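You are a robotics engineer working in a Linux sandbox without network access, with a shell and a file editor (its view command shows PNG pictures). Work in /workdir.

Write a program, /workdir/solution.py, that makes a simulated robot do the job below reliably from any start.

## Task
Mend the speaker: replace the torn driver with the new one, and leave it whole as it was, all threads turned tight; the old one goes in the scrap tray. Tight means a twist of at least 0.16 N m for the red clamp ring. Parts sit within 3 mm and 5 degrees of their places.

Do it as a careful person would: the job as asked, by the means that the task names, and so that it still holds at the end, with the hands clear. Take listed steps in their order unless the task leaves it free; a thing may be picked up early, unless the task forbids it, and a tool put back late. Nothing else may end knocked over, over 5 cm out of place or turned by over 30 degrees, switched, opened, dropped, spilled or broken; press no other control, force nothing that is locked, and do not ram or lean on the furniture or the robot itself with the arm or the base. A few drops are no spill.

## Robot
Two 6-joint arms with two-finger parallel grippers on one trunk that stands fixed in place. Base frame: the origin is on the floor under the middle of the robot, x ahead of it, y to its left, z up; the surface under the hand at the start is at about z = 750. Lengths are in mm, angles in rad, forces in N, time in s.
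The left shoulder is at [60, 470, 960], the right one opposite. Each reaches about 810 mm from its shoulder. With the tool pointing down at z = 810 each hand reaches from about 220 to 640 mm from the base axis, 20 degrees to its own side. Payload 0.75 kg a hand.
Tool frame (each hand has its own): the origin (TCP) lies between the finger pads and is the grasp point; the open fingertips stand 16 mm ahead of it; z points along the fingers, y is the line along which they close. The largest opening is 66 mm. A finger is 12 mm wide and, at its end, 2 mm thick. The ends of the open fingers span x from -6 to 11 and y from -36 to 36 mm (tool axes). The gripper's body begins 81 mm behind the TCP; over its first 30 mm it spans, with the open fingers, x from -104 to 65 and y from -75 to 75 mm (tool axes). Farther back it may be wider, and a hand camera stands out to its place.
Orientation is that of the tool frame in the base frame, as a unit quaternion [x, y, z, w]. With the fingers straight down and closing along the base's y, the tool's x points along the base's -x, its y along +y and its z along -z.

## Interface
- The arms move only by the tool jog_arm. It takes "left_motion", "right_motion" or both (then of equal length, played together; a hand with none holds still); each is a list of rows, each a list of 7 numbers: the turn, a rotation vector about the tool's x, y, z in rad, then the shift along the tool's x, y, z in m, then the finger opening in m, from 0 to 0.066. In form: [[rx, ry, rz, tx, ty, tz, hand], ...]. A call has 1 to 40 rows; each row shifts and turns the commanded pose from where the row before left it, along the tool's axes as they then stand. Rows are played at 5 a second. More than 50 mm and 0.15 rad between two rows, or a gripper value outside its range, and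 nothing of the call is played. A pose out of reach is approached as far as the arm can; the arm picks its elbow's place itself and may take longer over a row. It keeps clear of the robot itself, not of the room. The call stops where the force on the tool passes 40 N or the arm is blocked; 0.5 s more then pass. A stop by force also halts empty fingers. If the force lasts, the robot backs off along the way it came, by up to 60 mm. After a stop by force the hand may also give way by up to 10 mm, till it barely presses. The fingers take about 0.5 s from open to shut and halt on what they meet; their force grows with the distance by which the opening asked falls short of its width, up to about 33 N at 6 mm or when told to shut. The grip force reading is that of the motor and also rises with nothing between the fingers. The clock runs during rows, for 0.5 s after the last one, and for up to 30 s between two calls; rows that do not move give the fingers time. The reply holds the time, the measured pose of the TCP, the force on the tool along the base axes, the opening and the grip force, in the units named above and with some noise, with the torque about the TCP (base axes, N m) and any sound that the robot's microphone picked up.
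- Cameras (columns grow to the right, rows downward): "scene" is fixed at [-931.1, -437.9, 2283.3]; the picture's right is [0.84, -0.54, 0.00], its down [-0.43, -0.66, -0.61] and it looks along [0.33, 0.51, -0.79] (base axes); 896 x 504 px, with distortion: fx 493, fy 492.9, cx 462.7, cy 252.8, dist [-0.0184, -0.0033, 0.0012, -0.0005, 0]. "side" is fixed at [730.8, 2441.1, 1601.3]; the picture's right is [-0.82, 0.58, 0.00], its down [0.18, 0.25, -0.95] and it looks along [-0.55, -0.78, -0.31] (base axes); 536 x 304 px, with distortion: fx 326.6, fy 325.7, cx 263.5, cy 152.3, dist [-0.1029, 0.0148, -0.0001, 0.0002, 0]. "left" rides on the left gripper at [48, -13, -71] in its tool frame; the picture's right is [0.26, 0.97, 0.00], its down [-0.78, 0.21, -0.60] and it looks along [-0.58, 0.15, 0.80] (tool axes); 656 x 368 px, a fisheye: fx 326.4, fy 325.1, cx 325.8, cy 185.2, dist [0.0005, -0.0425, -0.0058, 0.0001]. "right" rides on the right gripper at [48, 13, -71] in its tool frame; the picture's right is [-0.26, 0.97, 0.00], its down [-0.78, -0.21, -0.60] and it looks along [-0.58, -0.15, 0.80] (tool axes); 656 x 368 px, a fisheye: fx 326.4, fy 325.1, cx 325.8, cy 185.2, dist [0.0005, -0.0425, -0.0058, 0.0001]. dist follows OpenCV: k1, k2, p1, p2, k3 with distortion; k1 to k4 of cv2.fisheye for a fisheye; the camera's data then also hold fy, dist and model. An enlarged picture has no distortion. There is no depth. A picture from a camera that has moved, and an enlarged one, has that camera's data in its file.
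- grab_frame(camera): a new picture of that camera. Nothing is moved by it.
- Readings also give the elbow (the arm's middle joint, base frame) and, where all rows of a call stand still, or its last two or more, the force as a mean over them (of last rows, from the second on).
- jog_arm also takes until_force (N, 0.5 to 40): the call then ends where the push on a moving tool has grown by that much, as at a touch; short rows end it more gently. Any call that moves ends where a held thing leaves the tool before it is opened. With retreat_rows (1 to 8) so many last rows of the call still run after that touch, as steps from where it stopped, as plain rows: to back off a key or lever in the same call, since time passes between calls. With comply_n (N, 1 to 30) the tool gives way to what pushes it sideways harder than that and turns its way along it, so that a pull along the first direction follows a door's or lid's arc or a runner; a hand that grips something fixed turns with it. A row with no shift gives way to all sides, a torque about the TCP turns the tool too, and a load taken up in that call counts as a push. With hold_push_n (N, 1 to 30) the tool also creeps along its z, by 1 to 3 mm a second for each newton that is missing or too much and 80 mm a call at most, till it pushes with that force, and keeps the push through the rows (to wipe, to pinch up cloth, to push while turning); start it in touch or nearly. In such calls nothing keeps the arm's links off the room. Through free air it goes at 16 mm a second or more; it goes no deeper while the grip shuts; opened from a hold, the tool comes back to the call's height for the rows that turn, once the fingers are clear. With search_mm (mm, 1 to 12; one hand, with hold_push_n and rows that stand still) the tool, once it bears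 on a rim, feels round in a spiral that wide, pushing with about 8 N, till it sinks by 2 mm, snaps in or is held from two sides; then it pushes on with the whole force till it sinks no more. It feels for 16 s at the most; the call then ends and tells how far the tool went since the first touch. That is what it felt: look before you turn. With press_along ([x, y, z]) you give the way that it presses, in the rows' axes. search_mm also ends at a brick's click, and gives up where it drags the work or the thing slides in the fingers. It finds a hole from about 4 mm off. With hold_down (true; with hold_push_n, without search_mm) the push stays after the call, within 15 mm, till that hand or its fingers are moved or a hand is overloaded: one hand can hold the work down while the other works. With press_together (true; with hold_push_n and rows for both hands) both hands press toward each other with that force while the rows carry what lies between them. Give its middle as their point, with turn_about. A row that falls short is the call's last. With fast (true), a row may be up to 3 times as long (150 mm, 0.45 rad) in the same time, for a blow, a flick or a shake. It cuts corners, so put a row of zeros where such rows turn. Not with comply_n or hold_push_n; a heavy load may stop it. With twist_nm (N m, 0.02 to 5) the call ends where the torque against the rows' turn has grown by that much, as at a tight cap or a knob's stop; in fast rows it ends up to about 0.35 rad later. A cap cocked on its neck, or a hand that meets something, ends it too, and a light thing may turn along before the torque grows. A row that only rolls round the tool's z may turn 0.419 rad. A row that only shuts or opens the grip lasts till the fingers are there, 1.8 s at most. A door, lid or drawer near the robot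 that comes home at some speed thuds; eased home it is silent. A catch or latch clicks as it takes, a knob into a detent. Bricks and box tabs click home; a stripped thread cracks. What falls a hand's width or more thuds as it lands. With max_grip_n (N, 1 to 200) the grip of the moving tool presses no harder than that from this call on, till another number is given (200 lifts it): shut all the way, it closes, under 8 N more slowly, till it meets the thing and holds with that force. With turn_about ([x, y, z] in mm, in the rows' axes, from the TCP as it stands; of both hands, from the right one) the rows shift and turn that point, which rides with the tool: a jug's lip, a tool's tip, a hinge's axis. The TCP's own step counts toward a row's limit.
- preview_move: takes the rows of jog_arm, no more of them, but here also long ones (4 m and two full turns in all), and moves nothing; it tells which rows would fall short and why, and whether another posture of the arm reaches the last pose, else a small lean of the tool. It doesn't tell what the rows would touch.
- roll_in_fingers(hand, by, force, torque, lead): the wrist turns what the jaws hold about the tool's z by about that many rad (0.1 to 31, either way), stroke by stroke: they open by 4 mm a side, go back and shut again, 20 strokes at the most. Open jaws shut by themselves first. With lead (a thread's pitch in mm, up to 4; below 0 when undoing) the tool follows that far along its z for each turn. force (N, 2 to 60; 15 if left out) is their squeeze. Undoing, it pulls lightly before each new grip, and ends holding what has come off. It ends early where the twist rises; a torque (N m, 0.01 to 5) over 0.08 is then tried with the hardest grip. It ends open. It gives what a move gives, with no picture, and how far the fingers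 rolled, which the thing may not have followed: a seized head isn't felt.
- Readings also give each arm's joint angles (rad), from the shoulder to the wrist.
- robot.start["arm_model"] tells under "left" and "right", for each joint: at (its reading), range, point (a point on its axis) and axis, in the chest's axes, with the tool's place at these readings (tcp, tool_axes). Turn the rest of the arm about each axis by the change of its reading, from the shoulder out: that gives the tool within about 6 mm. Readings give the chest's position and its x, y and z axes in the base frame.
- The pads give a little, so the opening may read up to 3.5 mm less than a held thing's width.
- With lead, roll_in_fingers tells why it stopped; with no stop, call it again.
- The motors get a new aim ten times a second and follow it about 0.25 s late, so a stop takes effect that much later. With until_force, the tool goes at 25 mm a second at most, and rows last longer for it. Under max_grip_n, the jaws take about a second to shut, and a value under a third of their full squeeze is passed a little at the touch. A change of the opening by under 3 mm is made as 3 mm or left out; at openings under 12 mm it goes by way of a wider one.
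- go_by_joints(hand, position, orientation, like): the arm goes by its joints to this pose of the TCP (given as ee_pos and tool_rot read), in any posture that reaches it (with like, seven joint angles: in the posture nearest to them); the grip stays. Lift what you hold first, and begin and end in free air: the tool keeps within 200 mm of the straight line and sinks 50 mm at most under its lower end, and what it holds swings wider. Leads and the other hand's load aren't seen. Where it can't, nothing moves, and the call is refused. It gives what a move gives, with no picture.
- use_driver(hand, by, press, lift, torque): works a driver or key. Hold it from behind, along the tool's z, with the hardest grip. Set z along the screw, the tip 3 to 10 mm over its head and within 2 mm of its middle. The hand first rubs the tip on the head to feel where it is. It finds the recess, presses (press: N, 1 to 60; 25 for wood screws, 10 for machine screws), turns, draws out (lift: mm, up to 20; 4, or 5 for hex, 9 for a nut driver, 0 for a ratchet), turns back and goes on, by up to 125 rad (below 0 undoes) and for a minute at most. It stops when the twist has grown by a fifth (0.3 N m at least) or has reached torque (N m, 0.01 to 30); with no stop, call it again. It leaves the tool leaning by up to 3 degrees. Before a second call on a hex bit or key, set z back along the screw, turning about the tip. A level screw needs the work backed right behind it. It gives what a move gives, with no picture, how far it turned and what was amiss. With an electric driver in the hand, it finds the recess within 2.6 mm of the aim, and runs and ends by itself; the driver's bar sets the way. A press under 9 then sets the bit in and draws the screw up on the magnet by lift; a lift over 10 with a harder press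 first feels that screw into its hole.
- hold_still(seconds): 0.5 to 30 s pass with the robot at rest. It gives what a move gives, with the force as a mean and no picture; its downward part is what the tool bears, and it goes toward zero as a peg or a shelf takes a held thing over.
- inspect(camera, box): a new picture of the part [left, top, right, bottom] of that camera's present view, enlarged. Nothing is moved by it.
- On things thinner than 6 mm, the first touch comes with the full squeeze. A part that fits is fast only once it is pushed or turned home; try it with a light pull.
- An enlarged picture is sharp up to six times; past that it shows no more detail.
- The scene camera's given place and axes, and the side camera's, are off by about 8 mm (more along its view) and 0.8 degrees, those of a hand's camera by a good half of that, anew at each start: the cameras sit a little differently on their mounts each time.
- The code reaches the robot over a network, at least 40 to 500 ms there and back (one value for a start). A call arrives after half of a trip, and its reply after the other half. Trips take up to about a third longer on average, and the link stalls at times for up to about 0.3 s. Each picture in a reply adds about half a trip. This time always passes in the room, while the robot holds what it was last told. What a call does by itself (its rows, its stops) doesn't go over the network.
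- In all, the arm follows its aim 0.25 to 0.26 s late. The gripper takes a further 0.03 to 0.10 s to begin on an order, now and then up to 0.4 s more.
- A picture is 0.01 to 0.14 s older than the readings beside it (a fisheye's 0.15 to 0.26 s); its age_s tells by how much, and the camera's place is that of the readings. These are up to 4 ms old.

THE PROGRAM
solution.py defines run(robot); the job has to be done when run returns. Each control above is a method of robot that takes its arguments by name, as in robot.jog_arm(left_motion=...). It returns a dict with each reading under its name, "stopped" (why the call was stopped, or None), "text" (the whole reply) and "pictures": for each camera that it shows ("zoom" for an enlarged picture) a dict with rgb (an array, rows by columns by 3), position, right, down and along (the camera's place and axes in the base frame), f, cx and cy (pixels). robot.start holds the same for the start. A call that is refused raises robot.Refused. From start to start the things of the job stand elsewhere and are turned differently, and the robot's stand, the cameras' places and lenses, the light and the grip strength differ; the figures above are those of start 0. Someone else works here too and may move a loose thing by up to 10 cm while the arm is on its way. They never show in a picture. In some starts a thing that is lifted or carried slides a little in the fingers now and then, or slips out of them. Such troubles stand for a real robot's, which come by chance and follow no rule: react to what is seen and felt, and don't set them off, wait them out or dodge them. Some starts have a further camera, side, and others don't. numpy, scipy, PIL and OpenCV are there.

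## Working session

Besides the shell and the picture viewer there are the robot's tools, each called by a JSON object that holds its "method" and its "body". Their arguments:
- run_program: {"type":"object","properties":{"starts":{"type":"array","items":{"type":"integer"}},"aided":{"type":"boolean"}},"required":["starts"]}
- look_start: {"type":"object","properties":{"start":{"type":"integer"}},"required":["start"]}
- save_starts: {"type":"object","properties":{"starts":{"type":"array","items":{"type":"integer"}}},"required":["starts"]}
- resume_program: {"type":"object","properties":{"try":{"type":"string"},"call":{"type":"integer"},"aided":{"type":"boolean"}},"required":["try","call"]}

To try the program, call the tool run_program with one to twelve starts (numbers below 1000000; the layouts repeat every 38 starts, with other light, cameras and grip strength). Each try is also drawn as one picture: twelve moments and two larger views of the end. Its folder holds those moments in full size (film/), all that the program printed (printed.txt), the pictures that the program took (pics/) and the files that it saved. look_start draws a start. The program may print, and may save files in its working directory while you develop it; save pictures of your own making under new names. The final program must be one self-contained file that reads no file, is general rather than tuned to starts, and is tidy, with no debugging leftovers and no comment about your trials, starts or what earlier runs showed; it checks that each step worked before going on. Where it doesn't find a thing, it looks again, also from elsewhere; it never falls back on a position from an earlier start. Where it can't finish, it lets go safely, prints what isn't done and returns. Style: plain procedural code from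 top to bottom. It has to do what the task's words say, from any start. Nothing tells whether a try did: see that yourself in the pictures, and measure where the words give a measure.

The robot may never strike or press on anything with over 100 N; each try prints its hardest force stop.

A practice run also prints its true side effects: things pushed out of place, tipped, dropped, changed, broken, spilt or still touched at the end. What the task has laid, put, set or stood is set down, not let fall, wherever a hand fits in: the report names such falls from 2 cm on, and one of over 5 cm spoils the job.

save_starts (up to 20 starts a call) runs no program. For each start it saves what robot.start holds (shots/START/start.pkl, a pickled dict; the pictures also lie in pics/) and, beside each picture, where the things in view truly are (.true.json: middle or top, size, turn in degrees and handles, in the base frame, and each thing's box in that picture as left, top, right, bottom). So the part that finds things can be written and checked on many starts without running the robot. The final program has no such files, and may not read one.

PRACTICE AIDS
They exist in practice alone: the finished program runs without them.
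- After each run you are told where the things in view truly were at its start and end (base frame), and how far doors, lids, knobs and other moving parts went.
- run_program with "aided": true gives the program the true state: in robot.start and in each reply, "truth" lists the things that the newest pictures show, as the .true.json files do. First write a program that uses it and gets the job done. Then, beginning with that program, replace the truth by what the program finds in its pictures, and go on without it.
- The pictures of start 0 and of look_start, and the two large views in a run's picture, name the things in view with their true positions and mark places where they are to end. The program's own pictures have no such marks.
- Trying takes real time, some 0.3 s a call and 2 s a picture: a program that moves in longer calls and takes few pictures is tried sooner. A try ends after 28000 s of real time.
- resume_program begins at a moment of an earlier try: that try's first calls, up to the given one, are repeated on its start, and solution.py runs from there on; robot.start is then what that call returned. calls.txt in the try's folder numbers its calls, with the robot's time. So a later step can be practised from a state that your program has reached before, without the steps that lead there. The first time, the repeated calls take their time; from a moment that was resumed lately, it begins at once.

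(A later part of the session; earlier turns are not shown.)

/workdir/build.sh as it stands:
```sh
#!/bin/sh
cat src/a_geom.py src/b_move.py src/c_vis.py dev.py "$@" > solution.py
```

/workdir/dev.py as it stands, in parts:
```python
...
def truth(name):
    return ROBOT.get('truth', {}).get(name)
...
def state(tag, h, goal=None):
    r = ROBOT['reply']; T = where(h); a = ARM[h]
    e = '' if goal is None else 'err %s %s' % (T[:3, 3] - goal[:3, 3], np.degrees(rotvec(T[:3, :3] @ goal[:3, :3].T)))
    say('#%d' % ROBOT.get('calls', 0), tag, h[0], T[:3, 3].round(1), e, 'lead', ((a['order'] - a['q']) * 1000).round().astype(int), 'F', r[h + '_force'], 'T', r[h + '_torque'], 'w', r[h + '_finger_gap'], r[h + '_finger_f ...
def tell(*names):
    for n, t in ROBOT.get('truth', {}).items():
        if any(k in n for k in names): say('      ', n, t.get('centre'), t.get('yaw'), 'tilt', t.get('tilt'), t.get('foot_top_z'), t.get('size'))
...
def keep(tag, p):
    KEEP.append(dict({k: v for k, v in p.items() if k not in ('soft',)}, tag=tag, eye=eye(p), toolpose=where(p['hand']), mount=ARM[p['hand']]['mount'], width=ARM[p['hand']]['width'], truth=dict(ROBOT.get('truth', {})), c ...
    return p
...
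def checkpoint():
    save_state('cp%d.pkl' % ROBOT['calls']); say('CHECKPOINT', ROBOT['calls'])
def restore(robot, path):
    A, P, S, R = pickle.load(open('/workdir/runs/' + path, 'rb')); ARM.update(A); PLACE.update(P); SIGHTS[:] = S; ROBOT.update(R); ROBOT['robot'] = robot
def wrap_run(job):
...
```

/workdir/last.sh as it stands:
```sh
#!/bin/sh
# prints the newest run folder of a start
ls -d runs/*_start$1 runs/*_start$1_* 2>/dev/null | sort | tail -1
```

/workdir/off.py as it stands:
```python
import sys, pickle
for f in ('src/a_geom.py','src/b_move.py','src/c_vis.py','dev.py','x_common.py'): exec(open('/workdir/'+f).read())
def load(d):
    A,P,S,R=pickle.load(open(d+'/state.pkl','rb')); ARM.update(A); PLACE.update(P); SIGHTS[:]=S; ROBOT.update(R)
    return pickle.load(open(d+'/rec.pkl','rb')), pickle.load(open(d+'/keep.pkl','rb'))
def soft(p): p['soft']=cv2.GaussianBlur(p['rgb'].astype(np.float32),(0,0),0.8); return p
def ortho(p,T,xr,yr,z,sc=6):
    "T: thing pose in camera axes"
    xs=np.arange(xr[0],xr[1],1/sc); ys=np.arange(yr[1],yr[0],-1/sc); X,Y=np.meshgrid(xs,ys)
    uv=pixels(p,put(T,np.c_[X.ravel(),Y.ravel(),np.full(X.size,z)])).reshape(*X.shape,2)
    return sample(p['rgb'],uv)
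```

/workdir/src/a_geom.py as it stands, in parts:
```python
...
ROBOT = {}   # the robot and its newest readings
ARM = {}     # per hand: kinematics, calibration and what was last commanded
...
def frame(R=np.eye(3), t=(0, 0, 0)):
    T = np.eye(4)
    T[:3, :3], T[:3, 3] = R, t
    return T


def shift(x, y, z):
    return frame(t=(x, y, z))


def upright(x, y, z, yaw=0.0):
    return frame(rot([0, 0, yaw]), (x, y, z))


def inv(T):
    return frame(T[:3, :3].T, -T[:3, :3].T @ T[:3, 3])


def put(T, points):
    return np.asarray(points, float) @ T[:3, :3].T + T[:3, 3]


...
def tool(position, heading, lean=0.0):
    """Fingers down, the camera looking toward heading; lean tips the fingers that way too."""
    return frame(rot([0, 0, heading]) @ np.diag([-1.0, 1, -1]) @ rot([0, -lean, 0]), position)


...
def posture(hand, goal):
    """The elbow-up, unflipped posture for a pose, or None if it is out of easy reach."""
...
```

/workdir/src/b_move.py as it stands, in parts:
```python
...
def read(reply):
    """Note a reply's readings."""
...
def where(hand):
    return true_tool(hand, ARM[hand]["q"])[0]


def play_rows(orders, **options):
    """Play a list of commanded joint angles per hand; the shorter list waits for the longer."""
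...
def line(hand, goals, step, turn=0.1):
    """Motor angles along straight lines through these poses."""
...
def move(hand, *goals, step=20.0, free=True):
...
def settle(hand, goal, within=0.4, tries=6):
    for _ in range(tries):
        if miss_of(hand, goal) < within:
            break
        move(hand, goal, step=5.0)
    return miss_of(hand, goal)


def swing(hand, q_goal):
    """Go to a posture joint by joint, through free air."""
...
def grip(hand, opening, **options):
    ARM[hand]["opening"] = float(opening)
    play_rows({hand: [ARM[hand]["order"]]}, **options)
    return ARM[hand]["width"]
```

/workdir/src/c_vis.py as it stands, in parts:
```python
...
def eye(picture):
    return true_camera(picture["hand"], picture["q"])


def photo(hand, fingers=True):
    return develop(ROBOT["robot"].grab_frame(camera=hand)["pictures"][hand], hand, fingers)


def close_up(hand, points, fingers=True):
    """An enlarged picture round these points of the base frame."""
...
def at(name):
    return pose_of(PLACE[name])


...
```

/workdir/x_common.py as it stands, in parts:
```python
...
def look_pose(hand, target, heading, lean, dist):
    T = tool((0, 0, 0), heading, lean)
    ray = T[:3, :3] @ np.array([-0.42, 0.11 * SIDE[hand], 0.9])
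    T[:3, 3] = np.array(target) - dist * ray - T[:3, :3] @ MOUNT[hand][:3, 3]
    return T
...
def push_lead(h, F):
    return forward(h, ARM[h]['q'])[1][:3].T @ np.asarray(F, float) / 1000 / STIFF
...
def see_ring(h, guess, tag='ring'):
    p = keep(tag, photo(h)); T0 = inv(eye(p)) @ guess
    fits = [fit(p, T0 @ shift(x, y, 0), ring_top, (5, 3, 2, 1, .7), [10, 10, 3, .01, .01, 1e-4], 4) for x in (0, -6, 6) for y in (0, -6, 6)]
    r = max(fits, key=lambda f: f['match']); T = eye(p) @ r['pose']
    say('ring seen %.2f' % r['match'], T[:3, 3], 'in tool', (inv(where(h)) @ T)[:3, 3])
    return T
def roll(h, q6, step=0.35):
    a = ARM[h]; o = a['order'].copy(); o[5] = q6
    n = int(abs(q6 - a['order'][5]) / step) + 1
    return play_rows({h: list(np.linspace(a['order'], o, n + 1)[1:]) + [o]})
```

```bash
cd /workdir && d=$(./last.sh 0); tail -n +33 $d/log.txt | cut -c1-190
```

```text
#31 pull 12 r [359.3  59.2 785. ] err [-1.12  5.81  0.75] [ 0.35 -0.28  0.43] lead [-6  6  9  9 -8 -7] F [-3.6, -1.5, 4.1] T [0.16, 0.04, -0.02] w 59.6 32.8
#35 up l [358.9  85.  860.9]  lead [ -1 -29  -6  -2  -3   8] F [-1.1, -0.6, -8.5] T [0.02, -0.15, 0.22] w 58.9 33.0
#36 over l [498.  240.  861.4] err [-2.03 -1.22 -2.23] [ 0.02  0.39 -0.06] lead [ -5  10 -11  -6   1   6] F [-13.6, 1.0, 2.1] T [0.05, -0.17, 0.18] w 58.9 33.0
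       grey speaker grille [498.0, 232.0, 849.0] -90.0 tilt 15 [821.0, 877.0] [120.0, 60.0, 26.0]
#38 down l [501.2 236.6 788. ] err [ 1.17 -4.61  4.37] [-1.03 -0.1   0.09] lead [ -9  16  -7 -15 -17  -1] F [-12.4, 1.8, 9.1] T [0.09, 0.22, -0.1] w 58.9 33.6
       black speaker housing [354.0, 74.0, 777.0] -88.0 tilt 0 [757.0, 797.0] [120.0, 60.0, 40.0]
       grey speaker grille [501.0, 228.0, 770.0] -90.0 tilt 0 [757.0, 783.0] [120.0, 60.0, 26.0]
ring seen 0.90 [356.68 100.   811.08] in tool [ 6.5  -1.34 48.92]
#45 ring l [356.3  99.1 812. ] err [-0.4  -0.89  1.  ] [-0.19 -0.16 -0.1 ] lead [ 3 10  7  2 -2 -1] F [1.8, -1.2, 3.9] T [0.15, 0.18, 0.06] w 66.0 0.1
ring seen 0.95 [357.5   98.31 809.9 ] in tool [0.36 1.41 2.1 ]
CHECKPOINT 46
#47 shut l [356.2  99.1 811.4] err [-0.48 -0.93  0.41] [-0.   -0.39 -0.15] lead [ 0  9  6  8 -1 -6] F [4.1, -4.1, 9.3] T [0.25, 0.28, 0.04] w 43.7 32.8
       black speaker housing [353.0, 75.0, 777.0] -88.0 tilt 0 [757.0, 797.0] [120.0, 60.0, 40.0]
       red clamp ring [353.0, 97.0, 799.0] -88.0 tilt 0 [790.0, 809.0] [46.0, 46.0, 18.0]
#48 press l [356.2  99.  811. ] err [-0.45 -0.97 -0.02] [-0.34 -0.1   0.25] lead [ 3 33 17  3  3 -5] F [5.7, -7.3, 17.4] T [0.22, -0.02, 0.08] w 43.7 32.8
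q [ 0.92  0.61  1.53 -0.03  0.99 -1.5 ]
#49 break 0.01 l [356.2  99.  811. ]  lead [ 3 33 17  3  3  9] F [-0.5, 1.2, 15.5] T [-0.24, -0.23, -0.07] w 43.7 32.9
#50 break 0.02 l [356.2  99.  810.8]  lead [ 3 32 18  3  3 15] F [0.4, 1.9, 16.0] T [-0.28, -0.31, -0.2] w 43.7 33.4
#51 break 0.03 l [356.1  98.9 810.6]  lead [ 3 33 16  3  5 13] F [5.9, -7.4, 19.0] T [0.13, 0.18, -0.07] w 43.7 32.7
#52 break 0.04 l [355.9  99.1 810.6]  lead [ 3 32 17  3  3 20] F [1.1, 2.3, 14.2] T [-0.37, -0.3, -0.17] w 43.7 32.0
#53 break 0.05 l [355.7  99.2 810.5]  lead [ 3 33 15  3  4 14] F [6.2, -7.2, 16.6] T [0.16, 0.19, -0.1] w 43.7 32.3
#54 break 0.06 l [355.6  99.3 810.4]  lead [ 3 33 15  3  4 19] F [0.2, 0.5, 14.5] T [-0.3, -0.29, -0.21] w 43.7 32.3
#55 break 0.08 l [355.4  99.3 810.2]  lead [ 2 33 14  5  5 21] F [6.8, -6.4, 17.1] T [0.17, 0.19, -0.22] w 43.5 32.2
#56 break 0.10 l [355.3  99.4 810.1]  lead [ 2 33 14  5  5 29] F [1.6, 1.4, 12.2] T [-0.32, -0.22, -0.31] w 43.5 31.5
#57 break 0.15 l [355.2  99.4 809.9]  lead [ 1 33 14  6  5 27] F [3.6, -1.1, 15.4] T [0.05, 0.06, -0.27] w 43.5 32.5
#58 break 0.30 l [355.2  99.3 810. ]  lead [ 1 32 14  6  4 16] F [0.6, 0.7, 16.6] T [-0.2, -0.06, -0.2] w 43.5 32.1
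       black speaker housing [353.0, 75.0, 777.0] -87.0 tilt 0 [757.0, 797.0] [120.0, 60.0, 40.0]
       red clamp ring [352.0, 97.0, 800.0] -75.0 tilt 0 [790.0, 809.0] [46.0, 46.0, 18.0]
#61 turned l [354.2  98.9 810.7]  lead [ 0  8  5 -2 -3 10] F [-1.4, 0.8, 6.9] T [0.13, 0.25, -0.03] w 43.5 32.0
ring seen 0.91 [353.1   98.76 811.03] in tool [ 0.87  0.65 -0.32]
       black speaker housing [352.0, 76.0, 777.0] -87.0 tilt 0 [757.0, 797.0] [120.0, 60.0, 40.0]
       red clamp ring [351.0, 97.0, 800.0] 88.0 tilt 0 [791.0, 810.0] [46.0, 46.0, 18.0]
#64 back l [355.   98.6 810. ] err [-1.72 -1.36 -1.03] [-0.15 -0.12  0.02] lead [ 0  7  4  2  2 -1] F [2.8, -4.0, 2.7] T [0.19, 0.13, 0.04] w 60.5 0.0
ring seen 0.92 [355.94  99.61 811.27] in tool [ 1.38 -0.04 -1.3 ]
#67 turned l [354.7  98.8 810.3]  lead [0 8 4 1 1 6] F [1.0, -1.5, 6.4] T [0.11, 0.21, -0.01] w 43.5 32.4
ring seen 0.93 [353.5   98.37 811.85] in tool [ 1.17  0.53 -1.52]
       black speaker housing [353.0, 75.0, 777.0] -86.0 tilt 0 [757.0, 797.0] [120.0, 60.0, 40.0]
       red clamp ring [352.0, 97.0, 801.0] -93.0 tilt 0 [792.0, 810.0] [46.0, 46.0, 18.0]
#70 back l [354.6  99.4 809.5] err [-2.11 -0.59 -1.52] [ 0.08 -0.06  0.46] lead [  0   7   3   3   0 -10] F [-2.6, 4.0, 2.0] T [-0.17, -0.04, 0.05] w 60.5 0.0
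ring seen 0.92 [356.11  99.53 811.77] in tool [ 1.21  0.97 -2.29]
#73 turned l [354.3  99.  810. ]  lead [ 0  7  5 -1 -2  8] F [-1.6, 0.0, 7.2] T [0.03, 0.15, -0.01] w 43.5 33.0
ring seen 0.94 [353.02  98.54 812.45] in tool [ 1.21  0.54 -2.46]
       black speaker housing [352.0, 75.0, 777.0] -87.0 tilt 0 [757.0, 797.0] [120.0, 60.0, 40.0]
       red clamp ring [351.0, 97.0, 802.0] 87.0 tilt 0 [792.0, 811.0] [46.0, 46.0, 18.0]
#76 back l [354.3  99.4 809.3] err [-2.37 -0.65 -1.65] [0.08 0.06 0.41] lead [ 0  6  4  2 -1 -8] F [1.5, -0.5, 2.8] T [0.15, 0.17, 0.09] w 60.5 0.1
ring seen 0.81 [355.61  99.7  812.49] in tool [ 1.19  0.63 -3.14]
#79 turned l [354.1  99.  809.7]  lead [ 0  6  5 -2 -2 11] F [-3.5, 3.7, 4.5] T [-0.28, -0.05, -0.01] w 43.5 33.9
ring seen 0.95 [352.96  98.61 813.12] in tool [ 1.07  0.5  -3.41]
       black speaker housing [352.0, 75.0, 777.0] -87.0 tilt 0 [757.0, 797.0] [120.0, 60.0, 40.0]
       red clamp ring [351.0, 97.0, 802.0] -94.0 tilt 0 [793.0, 812.0] [46.0, 46.0, 18.0]
#81 lift l [353.5 100.3 811.2] err [-0.59  1.33  1.5 ] [0.37 0.28 0.32] lead [  0 -40  -7  -1   2   2] F [0.6, -0.5, -9.6] T [-0.27, -0.11, 0.0] w 43.5 32.7
       black speaker housing [352.0, 77.0, 778.0] -86.0 tilt 1 [758.0, 799.0] [120.0, 60.0, 40.0]
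       red clamp ring [350.0, 98.0, 804.0] -94.0 tilt 1 [794.0, 813.0] [46.0, 46.0, 18.0]
#83 lowered l [353.8 100.1 810.3] err [-0.28  1.12  0.62] [ 0.41  0.14 -0.04] lead [  3  10   9   1 -13  -2] F [-2.4, 4.2, 5.2] T [-0.08, 0.06, 0.05] w 43.5 33.3
#85 back l [353.6  99.4 807.7] err [-3.03 -0.56 -3.31] [ 0.15  0.09 -0.06] lead [ 2  7  4  2  1 -1] F [-1.6, 2.6, 1.6] T [-0.19, -0.26, -0.01] w 60.5 0.0
ring seen 0.89 [355.3  101.02 813.22] in tool [ 2.29 -0.06 -5.53]
#88 turned l [355. 101. 808.]  lead [ 5  8  4  4 -3 17] F [-0.4, 2.6, 5.4] T [-0.24, -0.18, -0.14] w 43.5 33.0
ring seen 0.91 [352.73  99.85 814.03] in tool [ 2.44  0.63 -6.05]
       black speaker housing [352.0, 77.0, 777.0] -87.0 tilt 0 [757.0, 797.0] [120.0, 60.0, 40.0]
       red clamp ring [351.0, 99.0, 803.0] 85.0 tilt 0 [794.0, 812.0] [46.0, 46.0, 18.0]
#90 lift l [353.8 102.3 810. ] err [-1.12  1.28  2.01] [0.46 0.36 0.22] lead [  3 -39  -6   1  -2   3] F [-0.1, 1.1, -10.0] T [-0.23, -0.12, 0.05] w 43.5 33.0
       black speaker housing [351.0, 78.0, 779.0] -87.0 tilt 1 [758.0, 800.0] [120.0, 60.0, 40.0]
       red clamp ring [350.0, 100.0, 805.0] 86.0 tilt 1 [796.0, 815.0] [46.0, 46.0, 18.0]
#92 lowered l [353.5 101.3 808.3] err [-1.48  0.25  0.31] [ 0.18  0.35 -0.24] lead [  2  10   7  -2 -11   4] F [-2.4, 3.2, 4.8] T [0.08, 0.06, 0.0] w 43.5 33.0
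#94 back l [353.4 101.6 805.1] err [-3.24  1.57 -5.85] [0.39 0.27 0.19] lead [ 2  7  1  0  2 -3] F [-0.9, 1.8, 0.7] T [-0.13, -0.08, 0.03] w 60.5 0.0
ring seen 0.90 [353.85 101.33 814.05] in tool [ 0.15  0.38 -8.91]
#97 turned l [351.5 100.2 805.2]  lead [-3  6  2 -1  0  4] F [-1.8, 1.2, 3.6] T [-0.27, 0.01, -0.04] w 43.5 32.6
ring seen 0.90 [351.06 100.61 814.69] in tool [ 0.07  0.69 -9.51]
       black speaker housing [350.0, 77.0, 777.0] -87.0 tilt 0 [757.0, 797.0] [120.0, 60.0, 40.0]
       red clamp ring [349.0, 99.0, 804.0] -95.0 tilt 0 [795.0, 813.0] [46.0, 46.0, 18.0]
#99 lift l [351.1 101.3 807. ] err [-0.42  1.1   1.87] [0.28 0.2  0.09] lead [  0 -39  -8  -1   3   3] F [0.5, -1.7, -9.2] T [-0.23, -0.12, 0.01] w 43.5 32.6
       black speaker housing [350.0, 79.0, 779.0] -87.0 tilt 0 [758.0, 799.0] [120.0, 60.0, 40.0]
       red clamp ring [349.0, 100.0, 806.0] -95.0 tilt 0 [796.0, 815.0] [46.0, 46.0, 18.0]
#101 lowered l [351.7 101.6 805.7] err [0.17 1.36 0.52] [ 0.35 -0.03 -0.15] lead [ 3 11  6  4 -9 -1] F [0.3, 0.9, 5.0] T [0.03, 0.1, 0.09] w 43.5 32.3
#103 back l [352.6 101.3 804.5] err [-4.08  1.29 -6.52] [0.54 0.17 0.3 ] lead [  4  10   5   3   0 -10] F [3.0, -2.0, 3.0] T [0.18, 0.15, 0.14] w 60.5 0.3
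ring seen 0.88 [342.32 101.21 814.67] in tool [ -7.53  -7.03 -10.16]
   #106 jog_arm stopped in row 7 (left hand): the held thing left the tool; the commanded pose is now the measured one ['stopped in row 7 (left hand): the held thing left the tool; the comma
#106 turned l [352.2 102.1 804.5]  lead [0 0 0 0 0 0] F [2.3, -1.6, 1.5] T [0.22, 0.18, 0.03] w 0.0 25.6
ring seen 0.00 [342.32 101.21 814.67] in tool [  9.11  -3.92 -10.14]
       black speaker housing [323.0, 49.0, 777.0] -100.0 tilt 0 [757.0, 797.0] [120.0, 60.0, 40.0]
       red clamp ring [327.0, 71.0, 804.0] -164.0 tilt 0 [795.0, 813.0] [46.0, 46.0, 18.0]
#108 lift l [352.3 102.1 811.6] err [0.1  0.02 7.12] [ 0.08  0.06 -0.39] lead [  0 -30  -3   0  -5   7] F [-0.8, 1.2, -7.7] T [-0.26, -0.11, 0.0] w 0.0 25.1
       black speaker housing [324.0, 49.0, 777.0] -100.0 tilt 0 [757.0, 797.0] [120.0, 60.0, 40.0]
       red clamp ring [327.0, 71.0, 804.0] -164.0 tilt 0 [795.0, 813.0] [46.0, 46.0, 18.0]
#110 lowered l [352.6 101.1 806.9] err [ 0.4  -1.    2.41] [-0.34 -0.05 -0.37] lead [ 1 15  8 -4 -4 16] F [0.7, -3.1, 2.9] T [0.25, 0.15, 0.0] w 0.0 25.2
#112 back l [353.1 103.2 805.6] err [-3.61  3.23 -5.36] [ 0.44  0.4  -0.34] lead [ 4 14  4 -3 -3  9] F [-1.0, 2.9, 3.2] T [0.0, 0.04, 0.04] w 59.8 0.2
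ring seen 0.07 [347.26 106.16 815.33] in tool [-2.32 -6.18 -9.63]
#115 turned l [353.  103.4 804.9]  lead [ 2 12  4  2 -3 10] F [1.5, -0.2, 3.6] T [0.16, 0.02, -0.06] w 0.0 25.7
ring seen 0.00 [347.26 106.16 815.33] in tool [  2.32   5.98 -10.4 ]
       black speaker housing [318.0, 28.0, 777.0] -99.0 tilt 0 [757.0, 797.0] [120.0, 60.0, 40.0]
       red clamp ring [322.0, 50.0, 804.0] -124.0 tilt 0 [795.0, 813.0] [46.0, 46.0, 18.0]
#117 lift l [352.9 101.8 812.7] err [-0.01 -1.58  7.79] [-0.45 -0.04 -0.03] lead [  2 -28  -5  -4   2  10] F [0.6, -1.3, -6.3] T [-0.26, -0.12, 0.04] w 0.0 25.7
       black speaker housing [318.0, 28.0, 777.0] -99.0 tilt 0 [757.0, 797.0] [120.0, 60.0, 40.0]
       red clamp ring [322.0, 50.0, 804.0] -124.0 tilt 0 [795.0, 813.0] [46.0, 46.0, 18.0]
#119 lowered l [354.  103.1 807.2] err [ 1.07 -0.28  2.32] [-0.07 -0.35 -0.46] lead [ 2 15  7  0 -4 12] F [-0.3, 2.0, 2.7] T [-0.2, -0.09, 0.02] w 0.0 25.6
#121 back l [352.6 101.5 806.7] err [-4.05  1.49 -4.26] [ 0.4  -0.06 -0.75] lead [-1 14  7 -4 -1  7] F [-0.8, 0.5, 2.9] T [-0.21, -0.13, 0.07] w 60.3 0.1
ring seen 0.09 [339.72 108.02 816.65] in tool [ -5.19 -13.53  -9.88]
#124 turned l [352.4 103.9 804.4]  lead [ 0 12  2  0  1 18] F [-1.5, 1.2, 2.2] T [-0.01, -0.02, 0.0] w 0.0 26.1
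ring seen 0.15 [331.73 110.81 816.72] in tool [ 10.91  18.94 -12.26]
       black speaker housing [277.0, 66.0, 775.0] -117.0 tilt 10 [746.0, 805.0] [120.0, 60.0, 40.0]
       red clamp ring [282.0, 86.0, 804.0] -108.0 tilt 10 [789.0, 818.0] [46.0, 46.0, 18.0]
#126 lift l [353.6 103.1 812.6] err [ 1.21 -0.79  8.25] [-0.12 -0.08  0.14] lead [  1 -30   0   0  -5   6] F [1.4, -2.5, -7.4] T [-0.2, -0.14, 0.03] w 0.0 26.2
       black speaker housing [277.0, 66.0, 775.0] -117.0 tilt 10 [746.0, 805.0] [120.0, 60.0, 40.0]
       red clamp ring [282.0, 86.0, 804.0] -108.0 tilt 10 [789.0, 818.0] [46.0, 46.0, 18.0]
CHECKPOINT 127
       black speaker housing [277.0, 66.0, 775.0] -117.0 tilt 10 [746.0, 805.0] [120.0, 60.0, 40.0]
       red clamp ring [282.0, 86.0, 804.0] -108.0 tilt 10 [789.0, 818.0] [46.0, 46.0, 18.0]
       torn driver [283.0, 86.0, 794.0] -120.0 tilt 10 [778.0, 810.0] [36.0, 36.0, 24.0]
```

```bash
cd /workdir
cat > x6.py <<'E'
def job(robot):
    restore(robot, '013_start0/cp46.pkl'); h = 'left'; a = ARM[h]
    c = np.array([357.0, 99, 810.5]); rad = np.arctan2(c[1] - 470, c[0] - 60)
    turned = 0
    for k in range(8):
        roll(h, -2.6 if k < 4 else -0.8); c = see_ring(h, upright(*c))[:3, 3]
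        T = where(h); G = tool(c + [0, 0, 5], np.arctan2(-T[0, 1], T[1, 1])) @ shift(-1.2, -0.6, 0)
        settle(h, G, 0.8, 3); state('ready', h, G); see_ring(h, upright(*c))
        grip(h, 0); q6 = a['q'][5]
        if k == 0:
            base = a['order'].copy(); o = base + push_lead(h, [0, 0, -10]); play_rows({h: [(base + o) / 2, o, o]})
            roll(h, q6 + 0.4, 0.05); o = base.copy(); o[5] = a['order'][5]; play_rows({h: [o, o]})
        roll(h, 2.6 if k < 4 else 0.8); turned += a['q'][5] - q6; state('turned %.2f' % (turned / 2 / np.pi), h); c = see_ring(h, upright(*c))[:3, 3]; tell('ring', 'housing')
        if k >= 3:
            T = where(h); move(h, shift(0, 0, 7) @ T, step=2, free=False); state('lift', h, T); photo(h); tell('ring', 'housing')
            if truth('black speaker housing')['foot_top_z'][1] < 797.5: break
            move(h, T, step=2, free=False); state('lowered', h, T)
        grip(h, 56)
    move(h, shift(0, 0, 25) @ T, step=5); keep('off', photo(h)); tell('ring', 'housing', 'torn')
    D = tool((340, 230, 757 + 18 + 5), np.arctan2(-T[0, 1], T[1, 1]))
    move(h, shift(0, 0, 60) @ D); see_ring(h, where(h) @ shift(0, 0, 5) @ frame(np.diag([1, -1, -1.0])), 'carried'); move(h, shift(0, 0, -1) @ D, step=6, free=False); state('down', h, D); grip(h, 60)
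    move(h, shift(0, 0, 60) @ D); see_ring(h, upright(340, 230, 775), 'laid'); tell('ring'); checkpoint()
    S = at('speaker'); c = put(S, [-10, 0, 40])
    box = put(S, [[x, y, z] for x in (-66, 66) for y in (-36, 36) for z in (0, 56)])
    def views(tag):
        for hd, ln, d in ((0, -0.3, 190), (0.7, 0.6, 170)):
            T = look_pose(h, c, rad + hd, ln, d); swing(h, posture(h, T)); keep(tag, photo(h)); keep(tag + 'z', close_up(h, box))
        tell('housing', 'torn')
    views('torn')
    t = truth('torn driver')['centre']; c2 = np.array([t[0] + 3, t[1] + 2, 816.0])
    G = tool(c2, rad); swing(h, posture(h, shift(0, 0, 40) @ G)); grip(h, 56); move(h, G, step=6); keep('attorn', photo(h)); grip(h, 0); state('torn', h, G); keep('griptorn', photo(h))
    move(h, shift(0, 0, 17) @ G, step=3); keep('hover', photo(h)); tell('housing', 'torn'); move(h, shift(0, 0, 35) @ G, step=6); keep('hover', photo(h))
    D = tool((380, 170, 757 + 24 + 10), rad); move(h, shift(0, 0, 60) @ D); move(h, shift(0, 0, -1) @ D, step=6, free=False); state('down', h, D); grip(h, 60); move(h, shift(0, 0, 60) @ D); keep('tornlaid', photo(h))
    views('empty'); checkpoint()
    T = tool((430, 90, 840), np.pi); T = tool((430, 90, 840), 0); swing(h, posture(h, T))
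    V = tool((400, -110, 850), 1.45, 0.85); swing('right', posture('right', V)); ROBOT['lefttool'] = where('left'); keep('hand', photo('right'))
    keep('handz', close_up('right', put(where('left'), [[x, 0, z] for x in (-110, 80) for z in (20, -170)])))
run = wrap_run(job)
E
./build.sh x_common.py x6.py
```

```text
(no output)
```

{"method": "resume_program", "body": {"try": "013_start0", "call": 46, "aided": true}}

```text
start 0: the program ran to its end; ended at 251 s after 90 calls; force stops 1, the hardest at 51 N; side effects: none; picture: runs/014_start0/film.png
truly, at the start (base frame, mm): black speaker housing middle [356.0, 71.0, 777.0], turned -88.0 degrees; new driver middle [371.0, -64.0, 769.0], turned -63.0 degrees; grey speaker grille middle [356.0, 71.0, 800.0], turned -88.0 degrees; scrap top [418.0, -215.0, 761.0], turned -90.0 degrees; teal kit board middle [448.0, -5.0, 758.0], turned -90.0 degrees; scrap tray middle [418.0, -215.0, 768.0], turned -90.0 degrees
truly, at the end (base frame, mm): black speaker housing middle [395.0, 170.0, 785.0], turned 26.0 degrees; new driver middle [371.0, -64.0, 769.0], turned -63.0 degrees; red clamp ring middle [341.0, 228.0, 766.0], turned 107.0 degrees; grey speaker grille middle [501.0, 228.0, 770.0], turned -90.0 degrees; torn driver middle [373.0, 161.0, 799.0], turned 15.0 degrees; scrap top [418.0, -215.0, 761.0], turned -90.0 degrees; teal kit board middle [448.0, -5.0, 758.0], turned -90.0 degrees; scrap tray middle [418.0, -215.0, 768.0], turned -90.0 degrees; leaflet middle [738.0, -5.0, 883.0], turned -90.0 degrees; yellow cloth middle [704.0, 422.0, 772.0], its own corners [[594.0, 391.0, 751.0], [717.0, 386.0, 751.0], [748.0, 503.0, 751.0], [675.0, 368.0, 772.0]], 18% lying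 open
```

```bash
cd /workdir && ls runs | tail -2; d=$(./last.sh 0); cat $d/log.txt | cut -c1-190
```

```text
013_start0
014_start0
ring seen 0.96 [357.61  96.71 810.41] in tool [2.67 1.56 0.34]
#49 ready l [357.2  97.9 815.6] err [0.47 0.2  0.22] [ 0.12 -0.06 -0.1 ] lead [  2 -34  -4  -3   0   7] F [-0.6, 2.2, -6.3] T [-0.25, -0.12, -0.03] w 66.0 0.0
ring seen 0.97 [357.74  96.66 810.88] in tool [0.97 0.95 4.75]
#55 turned 0.83 l [357.6  95.7 818.8]  lead [ -2 -28  -3   1   3   6] F [1.3, -1.8, -7.3] T [-0.24, -0.14, -0.07] w 43.7 31.4
ring seen 0.85 [357.19  95.34 815.19] in tool [0.31 0.44 3.58]
       black speaker housing [375.0, 103.0, 780.0] 17.0 tilt 2 [758.0, 802.0] [120.0, 60.0, 40.0]
       red clamp ring [354.0, 96.0, 803.0] -158.0 tilt 2 [792.0, 813.0] [46.0, 46.0, 18.0]
ring seen 0.92 [358.38  98.68 811.48] in tool [-1.24 -2.74  8.9 ]
#61 ready l [357.9  99.8 816.7] err [0.39 0.17 0.19] [-0.29  0.17 -0.02] lead [ -1 -32   9  -1  -4   2] F [8.3, -13.3, -3.9] T [0.28, 0.1, 0.01] w 55.9 0.0
ring seen 0.91 [358.22  98.64 811.33] in tool [0.77 0.96 5.34]
#64 turned 1.66 l [357.2  99.1 818.5]  lead [ -3 -28   7  -1  -3   6] F [4.6, -7.6, 0.0] T [-0.12, 0.09, 0.0] w 43.7 32.8
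ring seen 0.86 [356.85  98.22 812.75] in tool [0.76 0.5  5.74]
       black speaker housing [375.0, 104.0, 778.0] 17.0 tilt 1 [757.0, 798.0] [120.0, 60.0, 40.0]
       red clamp ring [354.0, 98.0, 802.0] 140.0 tilt 1 [793.0, 812.0] [46.0, 46.0, 18.0]
ring seen 0.88 [358.62  98.46 812.84] in tool [1.06 1.97 6.4 ]
#70 ready l [357.5  99.1 817.6] err [-0.18 -0.31 -0.24] [ 0.02 -0.05 -0.03] lead [ 4 10 -7  3  3  7] F [-8.5, 11.3, 1.3] T [-0.25, -0.13, -0.01] w 55.9 0.0
ring seen 0.92 [358.66  98.33 812.58] in tool [1.35 0.36 5.02]
#73 turned 2.48 l [357.5  98.4 818.3]  lead [ 2  9 -2  4 -3  5] F [-1.5, 2.5, 7.2] T [0.16, 0.21, -0.05] w 43.9 32.2
ring seen 0.86 [357.29  96.93 813.72] in tool [1.46 0.36 4.61]
       black speaker housing [375.0, 103.0, 777.0] 17.0 tilt 0 [757.0, 797.0] [120.0, 60.0, 40.0]
       red clamp ring [354.0, 96.0, 803.0] 78.0 tilt 0 [793.0, 812.0] [46.0, 46.0, 18.0]
ring seen 0.89 [359.04  97.24 813.76] in tool [ 1.39 -0.47  3.98]
#79 ready l [358.   98.8 818.3] err [-0.11  0.57 -0.45] [ 0.18  0.1  -0.01] lead [ -3 -36  10   3 -11  -1] F [3.2, -6.2, -5.7] T [0.11, 0.06, 0.0] w 55.9 0.1
ring seen 0.90 [358.89  97.46 813.71] in tool [1.3  0.95 4.59]
#82 turned 3.31 l [358.3  98.  820.4]  lead [ -2 -28   3  -1   0   8] F [5.4, -8.2, 0.6] T [0.03, 0.02, -0.04] w 44.4 33.0
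ring seen 0.82 [358.    97.02 815.32] in tool [0.87 0.43 5.05]
       black speaker housing [376.0, 103.0, 777.0] 18.0 tilt 0 [757.0, 798.0] [120.0, 60.0, 40.0]
       red clamp ring [355.0, 96.0, 804.0] 16.0 tilt 0 [795.0, 814.0] [46.0, 46.0, 18.0]
#84 lift l [359.   98.6 825.3] err [0.68 0.65 4.94] [ 0.17 -0.08  0.34] lead [ -1 -40  -7   2   3   1] F [-1.1, 0.6, -9.6] T [-0.22, -0.06, 0.01] w 44.4 32.6
       black speaker housing [377.0, 103.0, 783.0] 18.0 tilt 0 [762.0, 803.0] [120.0, 60.0, 40.0]
       red clamp ring [356.0, 97.0, 810.0] 17.0 tilt 0 [800.0, 819.0] [46.0, 46.0, 18.0]
#86 lowered l [358.4  97.9 819.7] err [ 0.07 -0.05 -0.67] [-0.05 -0.27 -0.  ] lead [ 3 11  6  7 -3 -5] F [3.0, -3.0, 6.3] T [0.14, 0.45, 0.03] w 44.2 32.7
ring seen 0.93 [359.32  99.48 814.82] in tool [2.83 2.24 3.13]
#91 ready l [358.6  98.8 820.2] err [-0.01  0.45  0.35] [ 0.02 -0.14 -0.02] lead [  4 -33   7   6   3  -3] F [9.4, -12.6, -4.5] T [0.1, 0.0, 0.01] w 56.1 0.1
ring seen 0.94 [359.97  99.78 815.01] in tool [1.12 1.26 5.16]
#94 turned 3.56 l [356.9  98.7 820.5]  lead [  2 -31   3   3   2   2] F [6.2, -8.8, 0.8] T [-0.01, -0.03, -0.02] w 44.4 31.8
ring seen 0.89 [356.23  99.39 815.21] in tool [0.73 0.66 5.28]
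       black speaker housing [376.0, 103.0, 777.0] 18.0 tilt 0 [757.0, 797.0] [120.0, 60.0, 40.0]
       red clamp ring [354.0, 97.0, 804.0] 107.0 tilt 0 [795.0, 814.0] [46.0, 46.0, 18.0]
#96 lift l [356.6  99.1 826.7] err [-0.29  0.4   6.25] [0.14 0.11 0.  ] lead [  2 -35  -5   3   0   2] F [-0.7, 1.4, -6.6] T [-0.27, -0.13, -0.05] w 44.4 32.7
       black speaker housing [376.0, 103.0, 777.0] 18.0 tilt 0 [757.0, 797.0] [120.0, 60.0, 40.0]
       red clamp ring [354.0, 97.0, 810.0] 107.0 tilt 0 [801.0, 820.0] [46.0, 46.0, 18.0]
       black speaker housing [376.0, 103.0, 777.0] 18.0 tilt 0 [757.0, 797.0] [120.0, 60.0, 40.0]
       red clamp ring [354.0, 97.0, 828.0] 107.0 tilt 0 [819.0, 838.0] [46.0, 46.0, 18.0]
       torn driver [355.0, 97.0, 794.0] 17.0 tilt 0 [782.0, 806.0] [36.0, 36.0, 24.0]
ring seen 0.93 [339.7  227.46 838.92] in tool [0.87 0.61 5.11]
#102 down l [341.9 229.9 781.6] err [ 1.92 -0.08  1.58] [-0.21 -0.34 -0.12] lead [ 0 15  5 -8 -4  9] F [-1.8, -0.4, 8.6] T [0.33, 0.22, 0.11] w 44.4 32.5
ring seen 0.97 [341.35 231.32 777.17] in tool [-3.32 -0.43 61.04]
       red clamp ring [341.0, 228.0, 766.0] 107.0 tilt 0 [757.0, 776.0] [46.0, 46.0, 18.0]
CHECKPOINT 105
       black speaker housing [376.0, 103.0, 777.0] 18.0 tilt 0 [757.0, 797.0] [120.0, 60.0, 40.0]
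       torn driver [355.0, 97.0, 794.0] 17.0 tilt 0 [782.0, 806.0] [36.0, 36.0, 24.0]
#116 torn l [358.2  99.3 813.7] err [ 0.15  0.35 -2.26] [ 0.03 -0.07 -0.09] lead [ 3  9  9 -2 -3  4] F [0.9, -0.9, 7.9] T [0.16, 0.24, 0.03] w 34.7 32.5
       black speaker housing [375.0, 103.0, 793.0] 18.0 tilt 0 [773.0, 813.0] [120.0, 60.0, 40.0]
       torn driver [354.0, 97.0, 810.0] 16.0 tilt 1 [798.0, 822.0] [36.0, 36.0, 24.0]
#123 down l [381.  163.9 811.3] err [ 1.05 -6.09 20.28] [-1.22 -1.    0.77] lead [ -9  55  14  -8 -29 -13] F [-12.2, 5.4, 36.1] T [0.79, 0.1, 0.31] w 34.7 32.7
   #124 jog_arm stopped in row 1 (left hand): the force on the tool passed its limit at 51 N (the readings are from after the stop); the commanded pose is now the measured one ['stops so far
   #125 jog_arm None ['stops so far: 1, the hardest at 51 N']
   #127 jog_arm None ['stops so far: 1, the hardest at 51 N']
   #130 jog_arm None ['stops so far: 1, the hardest at 51 N']
       black speaker housing [395.0, 170.0, 785.0] 26.0 tilt 7 [757.0, 813.0] [120.0, 60.0, 40.0]
       torn driver [373.0, 161.0, 799.0] 15.0 tilt 7 [785.0, 814.0] [36.0, 36.0, 24.0]
CHECKPOINT 132
   #133 jog_arm None ['stops so far: 1, the hardest at 51 N']
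   #134 jog_arm None ['stops so far: 1, the hardest at 51 N']
```

```bash
cd /workdir && cat > /tmp/v.py <<'E'
import sys,pickle,cv2,numpy as np
d=sys.argv[1]; K=pickle.load(open(d+'/keep.pkl','rb')); cols=int(sys.argv[2]); sc=float(sys.argv[3]); tags=sys.argv[4:]
ims=[]
for i,p in enumerate(K):
    if not tags or p['tag'] in tags or str(i) in tags:
        im=cv2.resize(p['rgb'][:,:,::-1].copy(),None,fx=sc,fy=sc,interpolation=cv2.INTER_CUBIC); cv2.putText(im,'%d %s #%s'%(i,p['tag'],p['call']),(3,14),0,0.5,(0,255,255),1); ims.append(im)
H=max(i.shape[0] for i in ims); W=max(i.shape[1] for i in ims)
rows=[]
for r in range(0,len(ims),cols):
    h=max(i.shape[0] for i in ims[r:r+cols]); row=np.zeros((h,W*cols,3),np.uint8)
    for k,i in enumerate(ims[r:r+cols]): row[:i.shape[0],k*W:k*W+i.shape[1]]=i
    rows.append(row)
cv2.imwrite('/tmp/m.png',np.vstack(rows))
E
cp /tmp/v.py view.py; python3 view.py runs/014_start0 2 1 tornz attorn griptorn hand handz off carried
```

```text
(no output)
```

View /tmp/m.png

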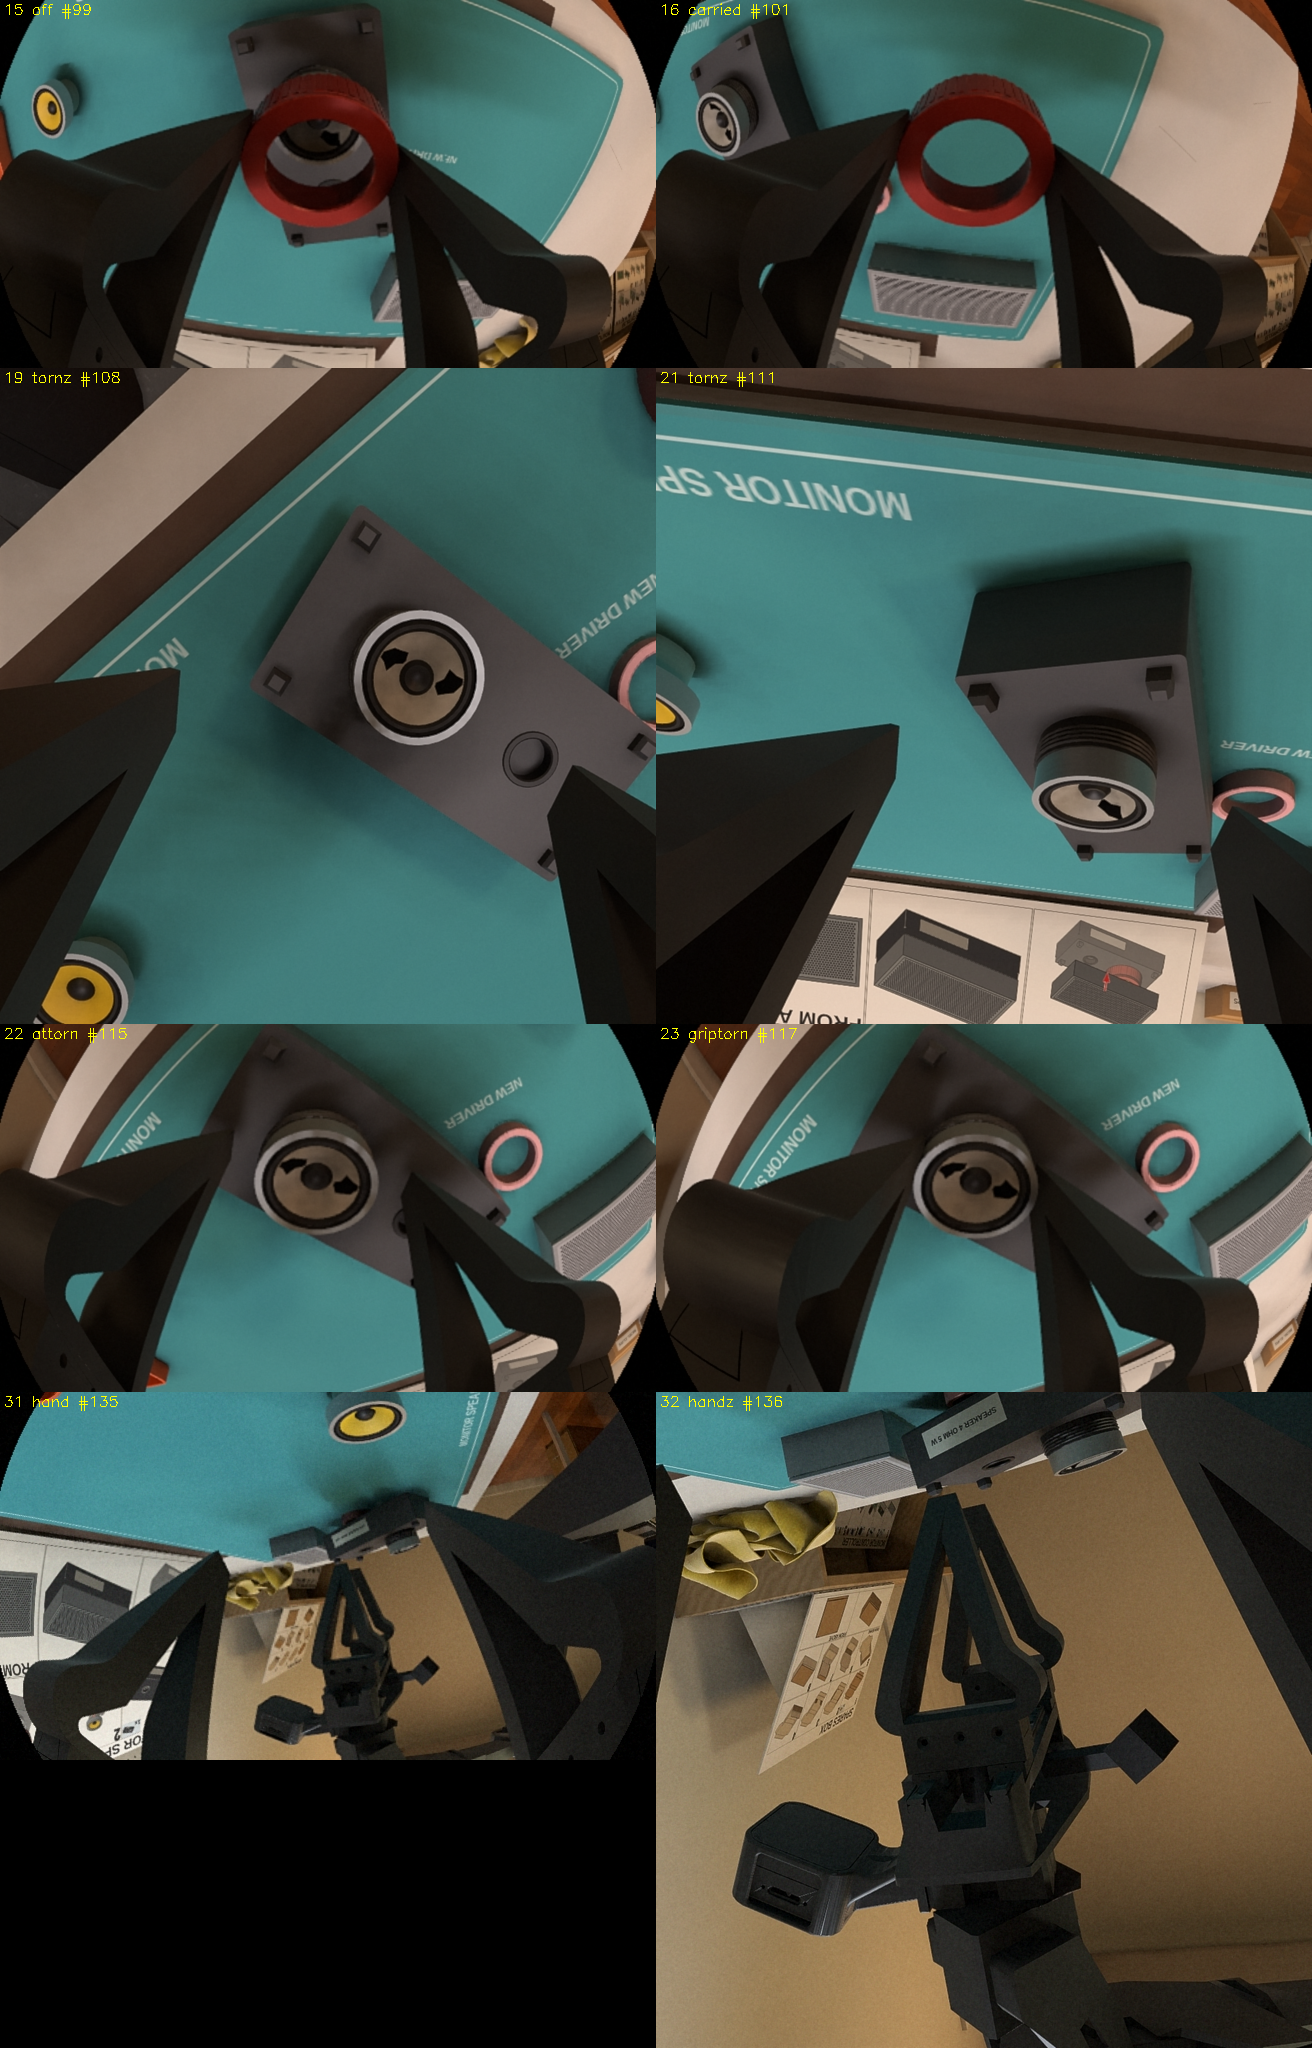

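```bash
cd /workdir
head -3 runs/014_start0/calls.txt; tail -2 runs/014_start0/calls.txt
cat > /tmp/g.py <<'E'
exec(open('/workdir/off.py').read())
rec,K=load('/workdir/runs/014_start0')
p=K[32]; out=[]
for y in (0,-13):
    T=inv(p['eye'])@ROBOT['lefttool']@frame(np.array([[1,0,0],[0,0,-1],[0,1,0.]]),(0,y,0))
    im=ortho(p,T,(-130,90),(-190,30),0,3.5)[:,:,::-1].copy(); im=np.clip(im*2.0,0,255).astype(np.uint8)
    for x in range(-120,81,20): cv2.line(im,(int((x+130)*3.5),0),(int((x+130)*3.5),770),(0,160,160)); cv2.putText(im,str(x),(int((x+130)*3.5),12),0,.4,(0,255,255))
    for z in range(-180,21,20): cv2.line(im,(0,int((30-z)*3.5)),(770,int((30-z)*3.5)),(0,160,160)); cv2.putText(im,str(z),(0,int((30-z)*3.5)),0,.4,(0,255,255))
    out.append(im)
print((inv(ROBOT['lefttool'])@p['eye'])[:3,3])
cv2.imwrite('/tmp/m2.png',np.hstack(out))
E
python3 /tmp/g.py
cat > x7.py <<'E'
def job(robot):
    restore(robot, '014_start0/cp105.pkl'); h = 'left'; a = ARM[h]
    c = np.array([358.5, 99.3, 800]); rad = np.arctan2(c[1] - 470, c[0] - 60)
    S = upright(379, 106, 757, np.radians(18))
    box = put(S, [[x, y, z] for x in (-66, 66) for y in (-36, 36) for z in (0, 56)])
    G = tool((c[0], c[1], 819), rad); swing(h, posture(h, shift(0, 0, 40) @ G)); grip(h, 56); move(h, G, step=6); settle(h, G, 0.8, 3); keep('attorn', photo(h)); grip(h, 0); state('torn', h, G); keep('griptorn', photo(h))
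    for z in (4, 8, 17):
        move(h, shift(0, 0, z) @ G, step=3); state('lift', h, G); keep('hover', photo(h)); tell('housing', 'torn')
    if truth('black speaker housing')['foot_top_z'][0] > 760: return
    move(h, shift(0, 0, 35) @ G, step=6); keep('hover', photo(h))
    D = tool((400, 250, 819 - 25), rad); move(h, shift(0, 0, 60) @ D); move(h, shift(0, 0, -1) @ D, step=6, free=False); state('down', h, D); grip(h, 60); move(h, shift(0, 0, 60) @ D); keep('tornlaid', photo(h))
    for hd, ln, d in ((0, -0.3, 190), (0.7, 0.6, 170), (-0.7, 0.3, 150)):
        T = look_pose(h, c, rad + hd, ln, d); swing(h, posture(h, T)); keep('empty', photo(h)); keep('emptyz', close_up(h, box))
    tell('housing', 'torn'); checkpoint()
    c = np.array([403, 252, 770]); T = look_pose(h, c, rad, 0.5, 170); swing(h, posture(h, T)); keep('drvz', close_up(h, c + 35 * np.r_[np.eye(3), -np.eye(3)]))
run = wrap_run(job)
E
./build.sh x_common.py x7.py
```

```text
1 4.4 s jog_arm
2 8.8 s jog_arm
3 15.0 s jog_arm
135 250.6 s grab_frame
136 250.7 s inspect
[  55.76 -278.13  -14.31]
```

{"method": "resume_program", "body": {"try": "014_start0", "call": 105, "aided": true}}

```text
start 0: the program ran to its end; ended at 251 s after 33 calls; force stops 0; side effects: none; picture: runs/015_start0/film.png
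truly, at the start (base frame, mm): black speaker housing middle [356.0, 71.0, 777.0], turned -88.0 degrees; new driver middle [371.0, -64.0, 769.0], turned -63.0 degrees; grey speaker grille middle [356.0, 71.0, 800.0], turned -88.0 degrees; scrap top [418.0, -215.0, 761.0], turned -90.0 degrees; teal kit board middle [448.0, -5.0, 758.0], turned -90.0 degrees; scrap tray middle [418.0, -215.0, 768.0], turned -90.0 degrees
truly, at the end (base frame, mm): black speaker housing middle [374.0, 105.0, 777.0], turned 16.0 degrees; new driver middle [371.0, -64.0, 769.0], turned -63.0 degrees; red clamp ring middle [341.0, 228.0, 766.0], turned 107.0 degrees; grey speaker grille middle [501.0, 228.0, 770.0], turned -90.0 degrees; torn driver middle [359.0, 285.0, 769.0], turned 13.0 degrees; scrap top [418.0, -215.0, 761.0], turned -90.0 degrees; scrap tray middle [418.0, -215.0, 768.0], turned -90.0 degrees; teal kit board middle [448.0, -5.0, 758.0], turned -90.0 degrees; yellow cloth middle [704.0, 422.0, 772.0], its own corners [[594.0, 391.0, 751.0], [717.0, 386.0, 751.0], [748.0, 503.0, 751.0], [675.0, 368.0, 772.0]], 18% lying open; coils carton middle [608.0, 434.0, 556.0], turned -91.0 degrees
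```

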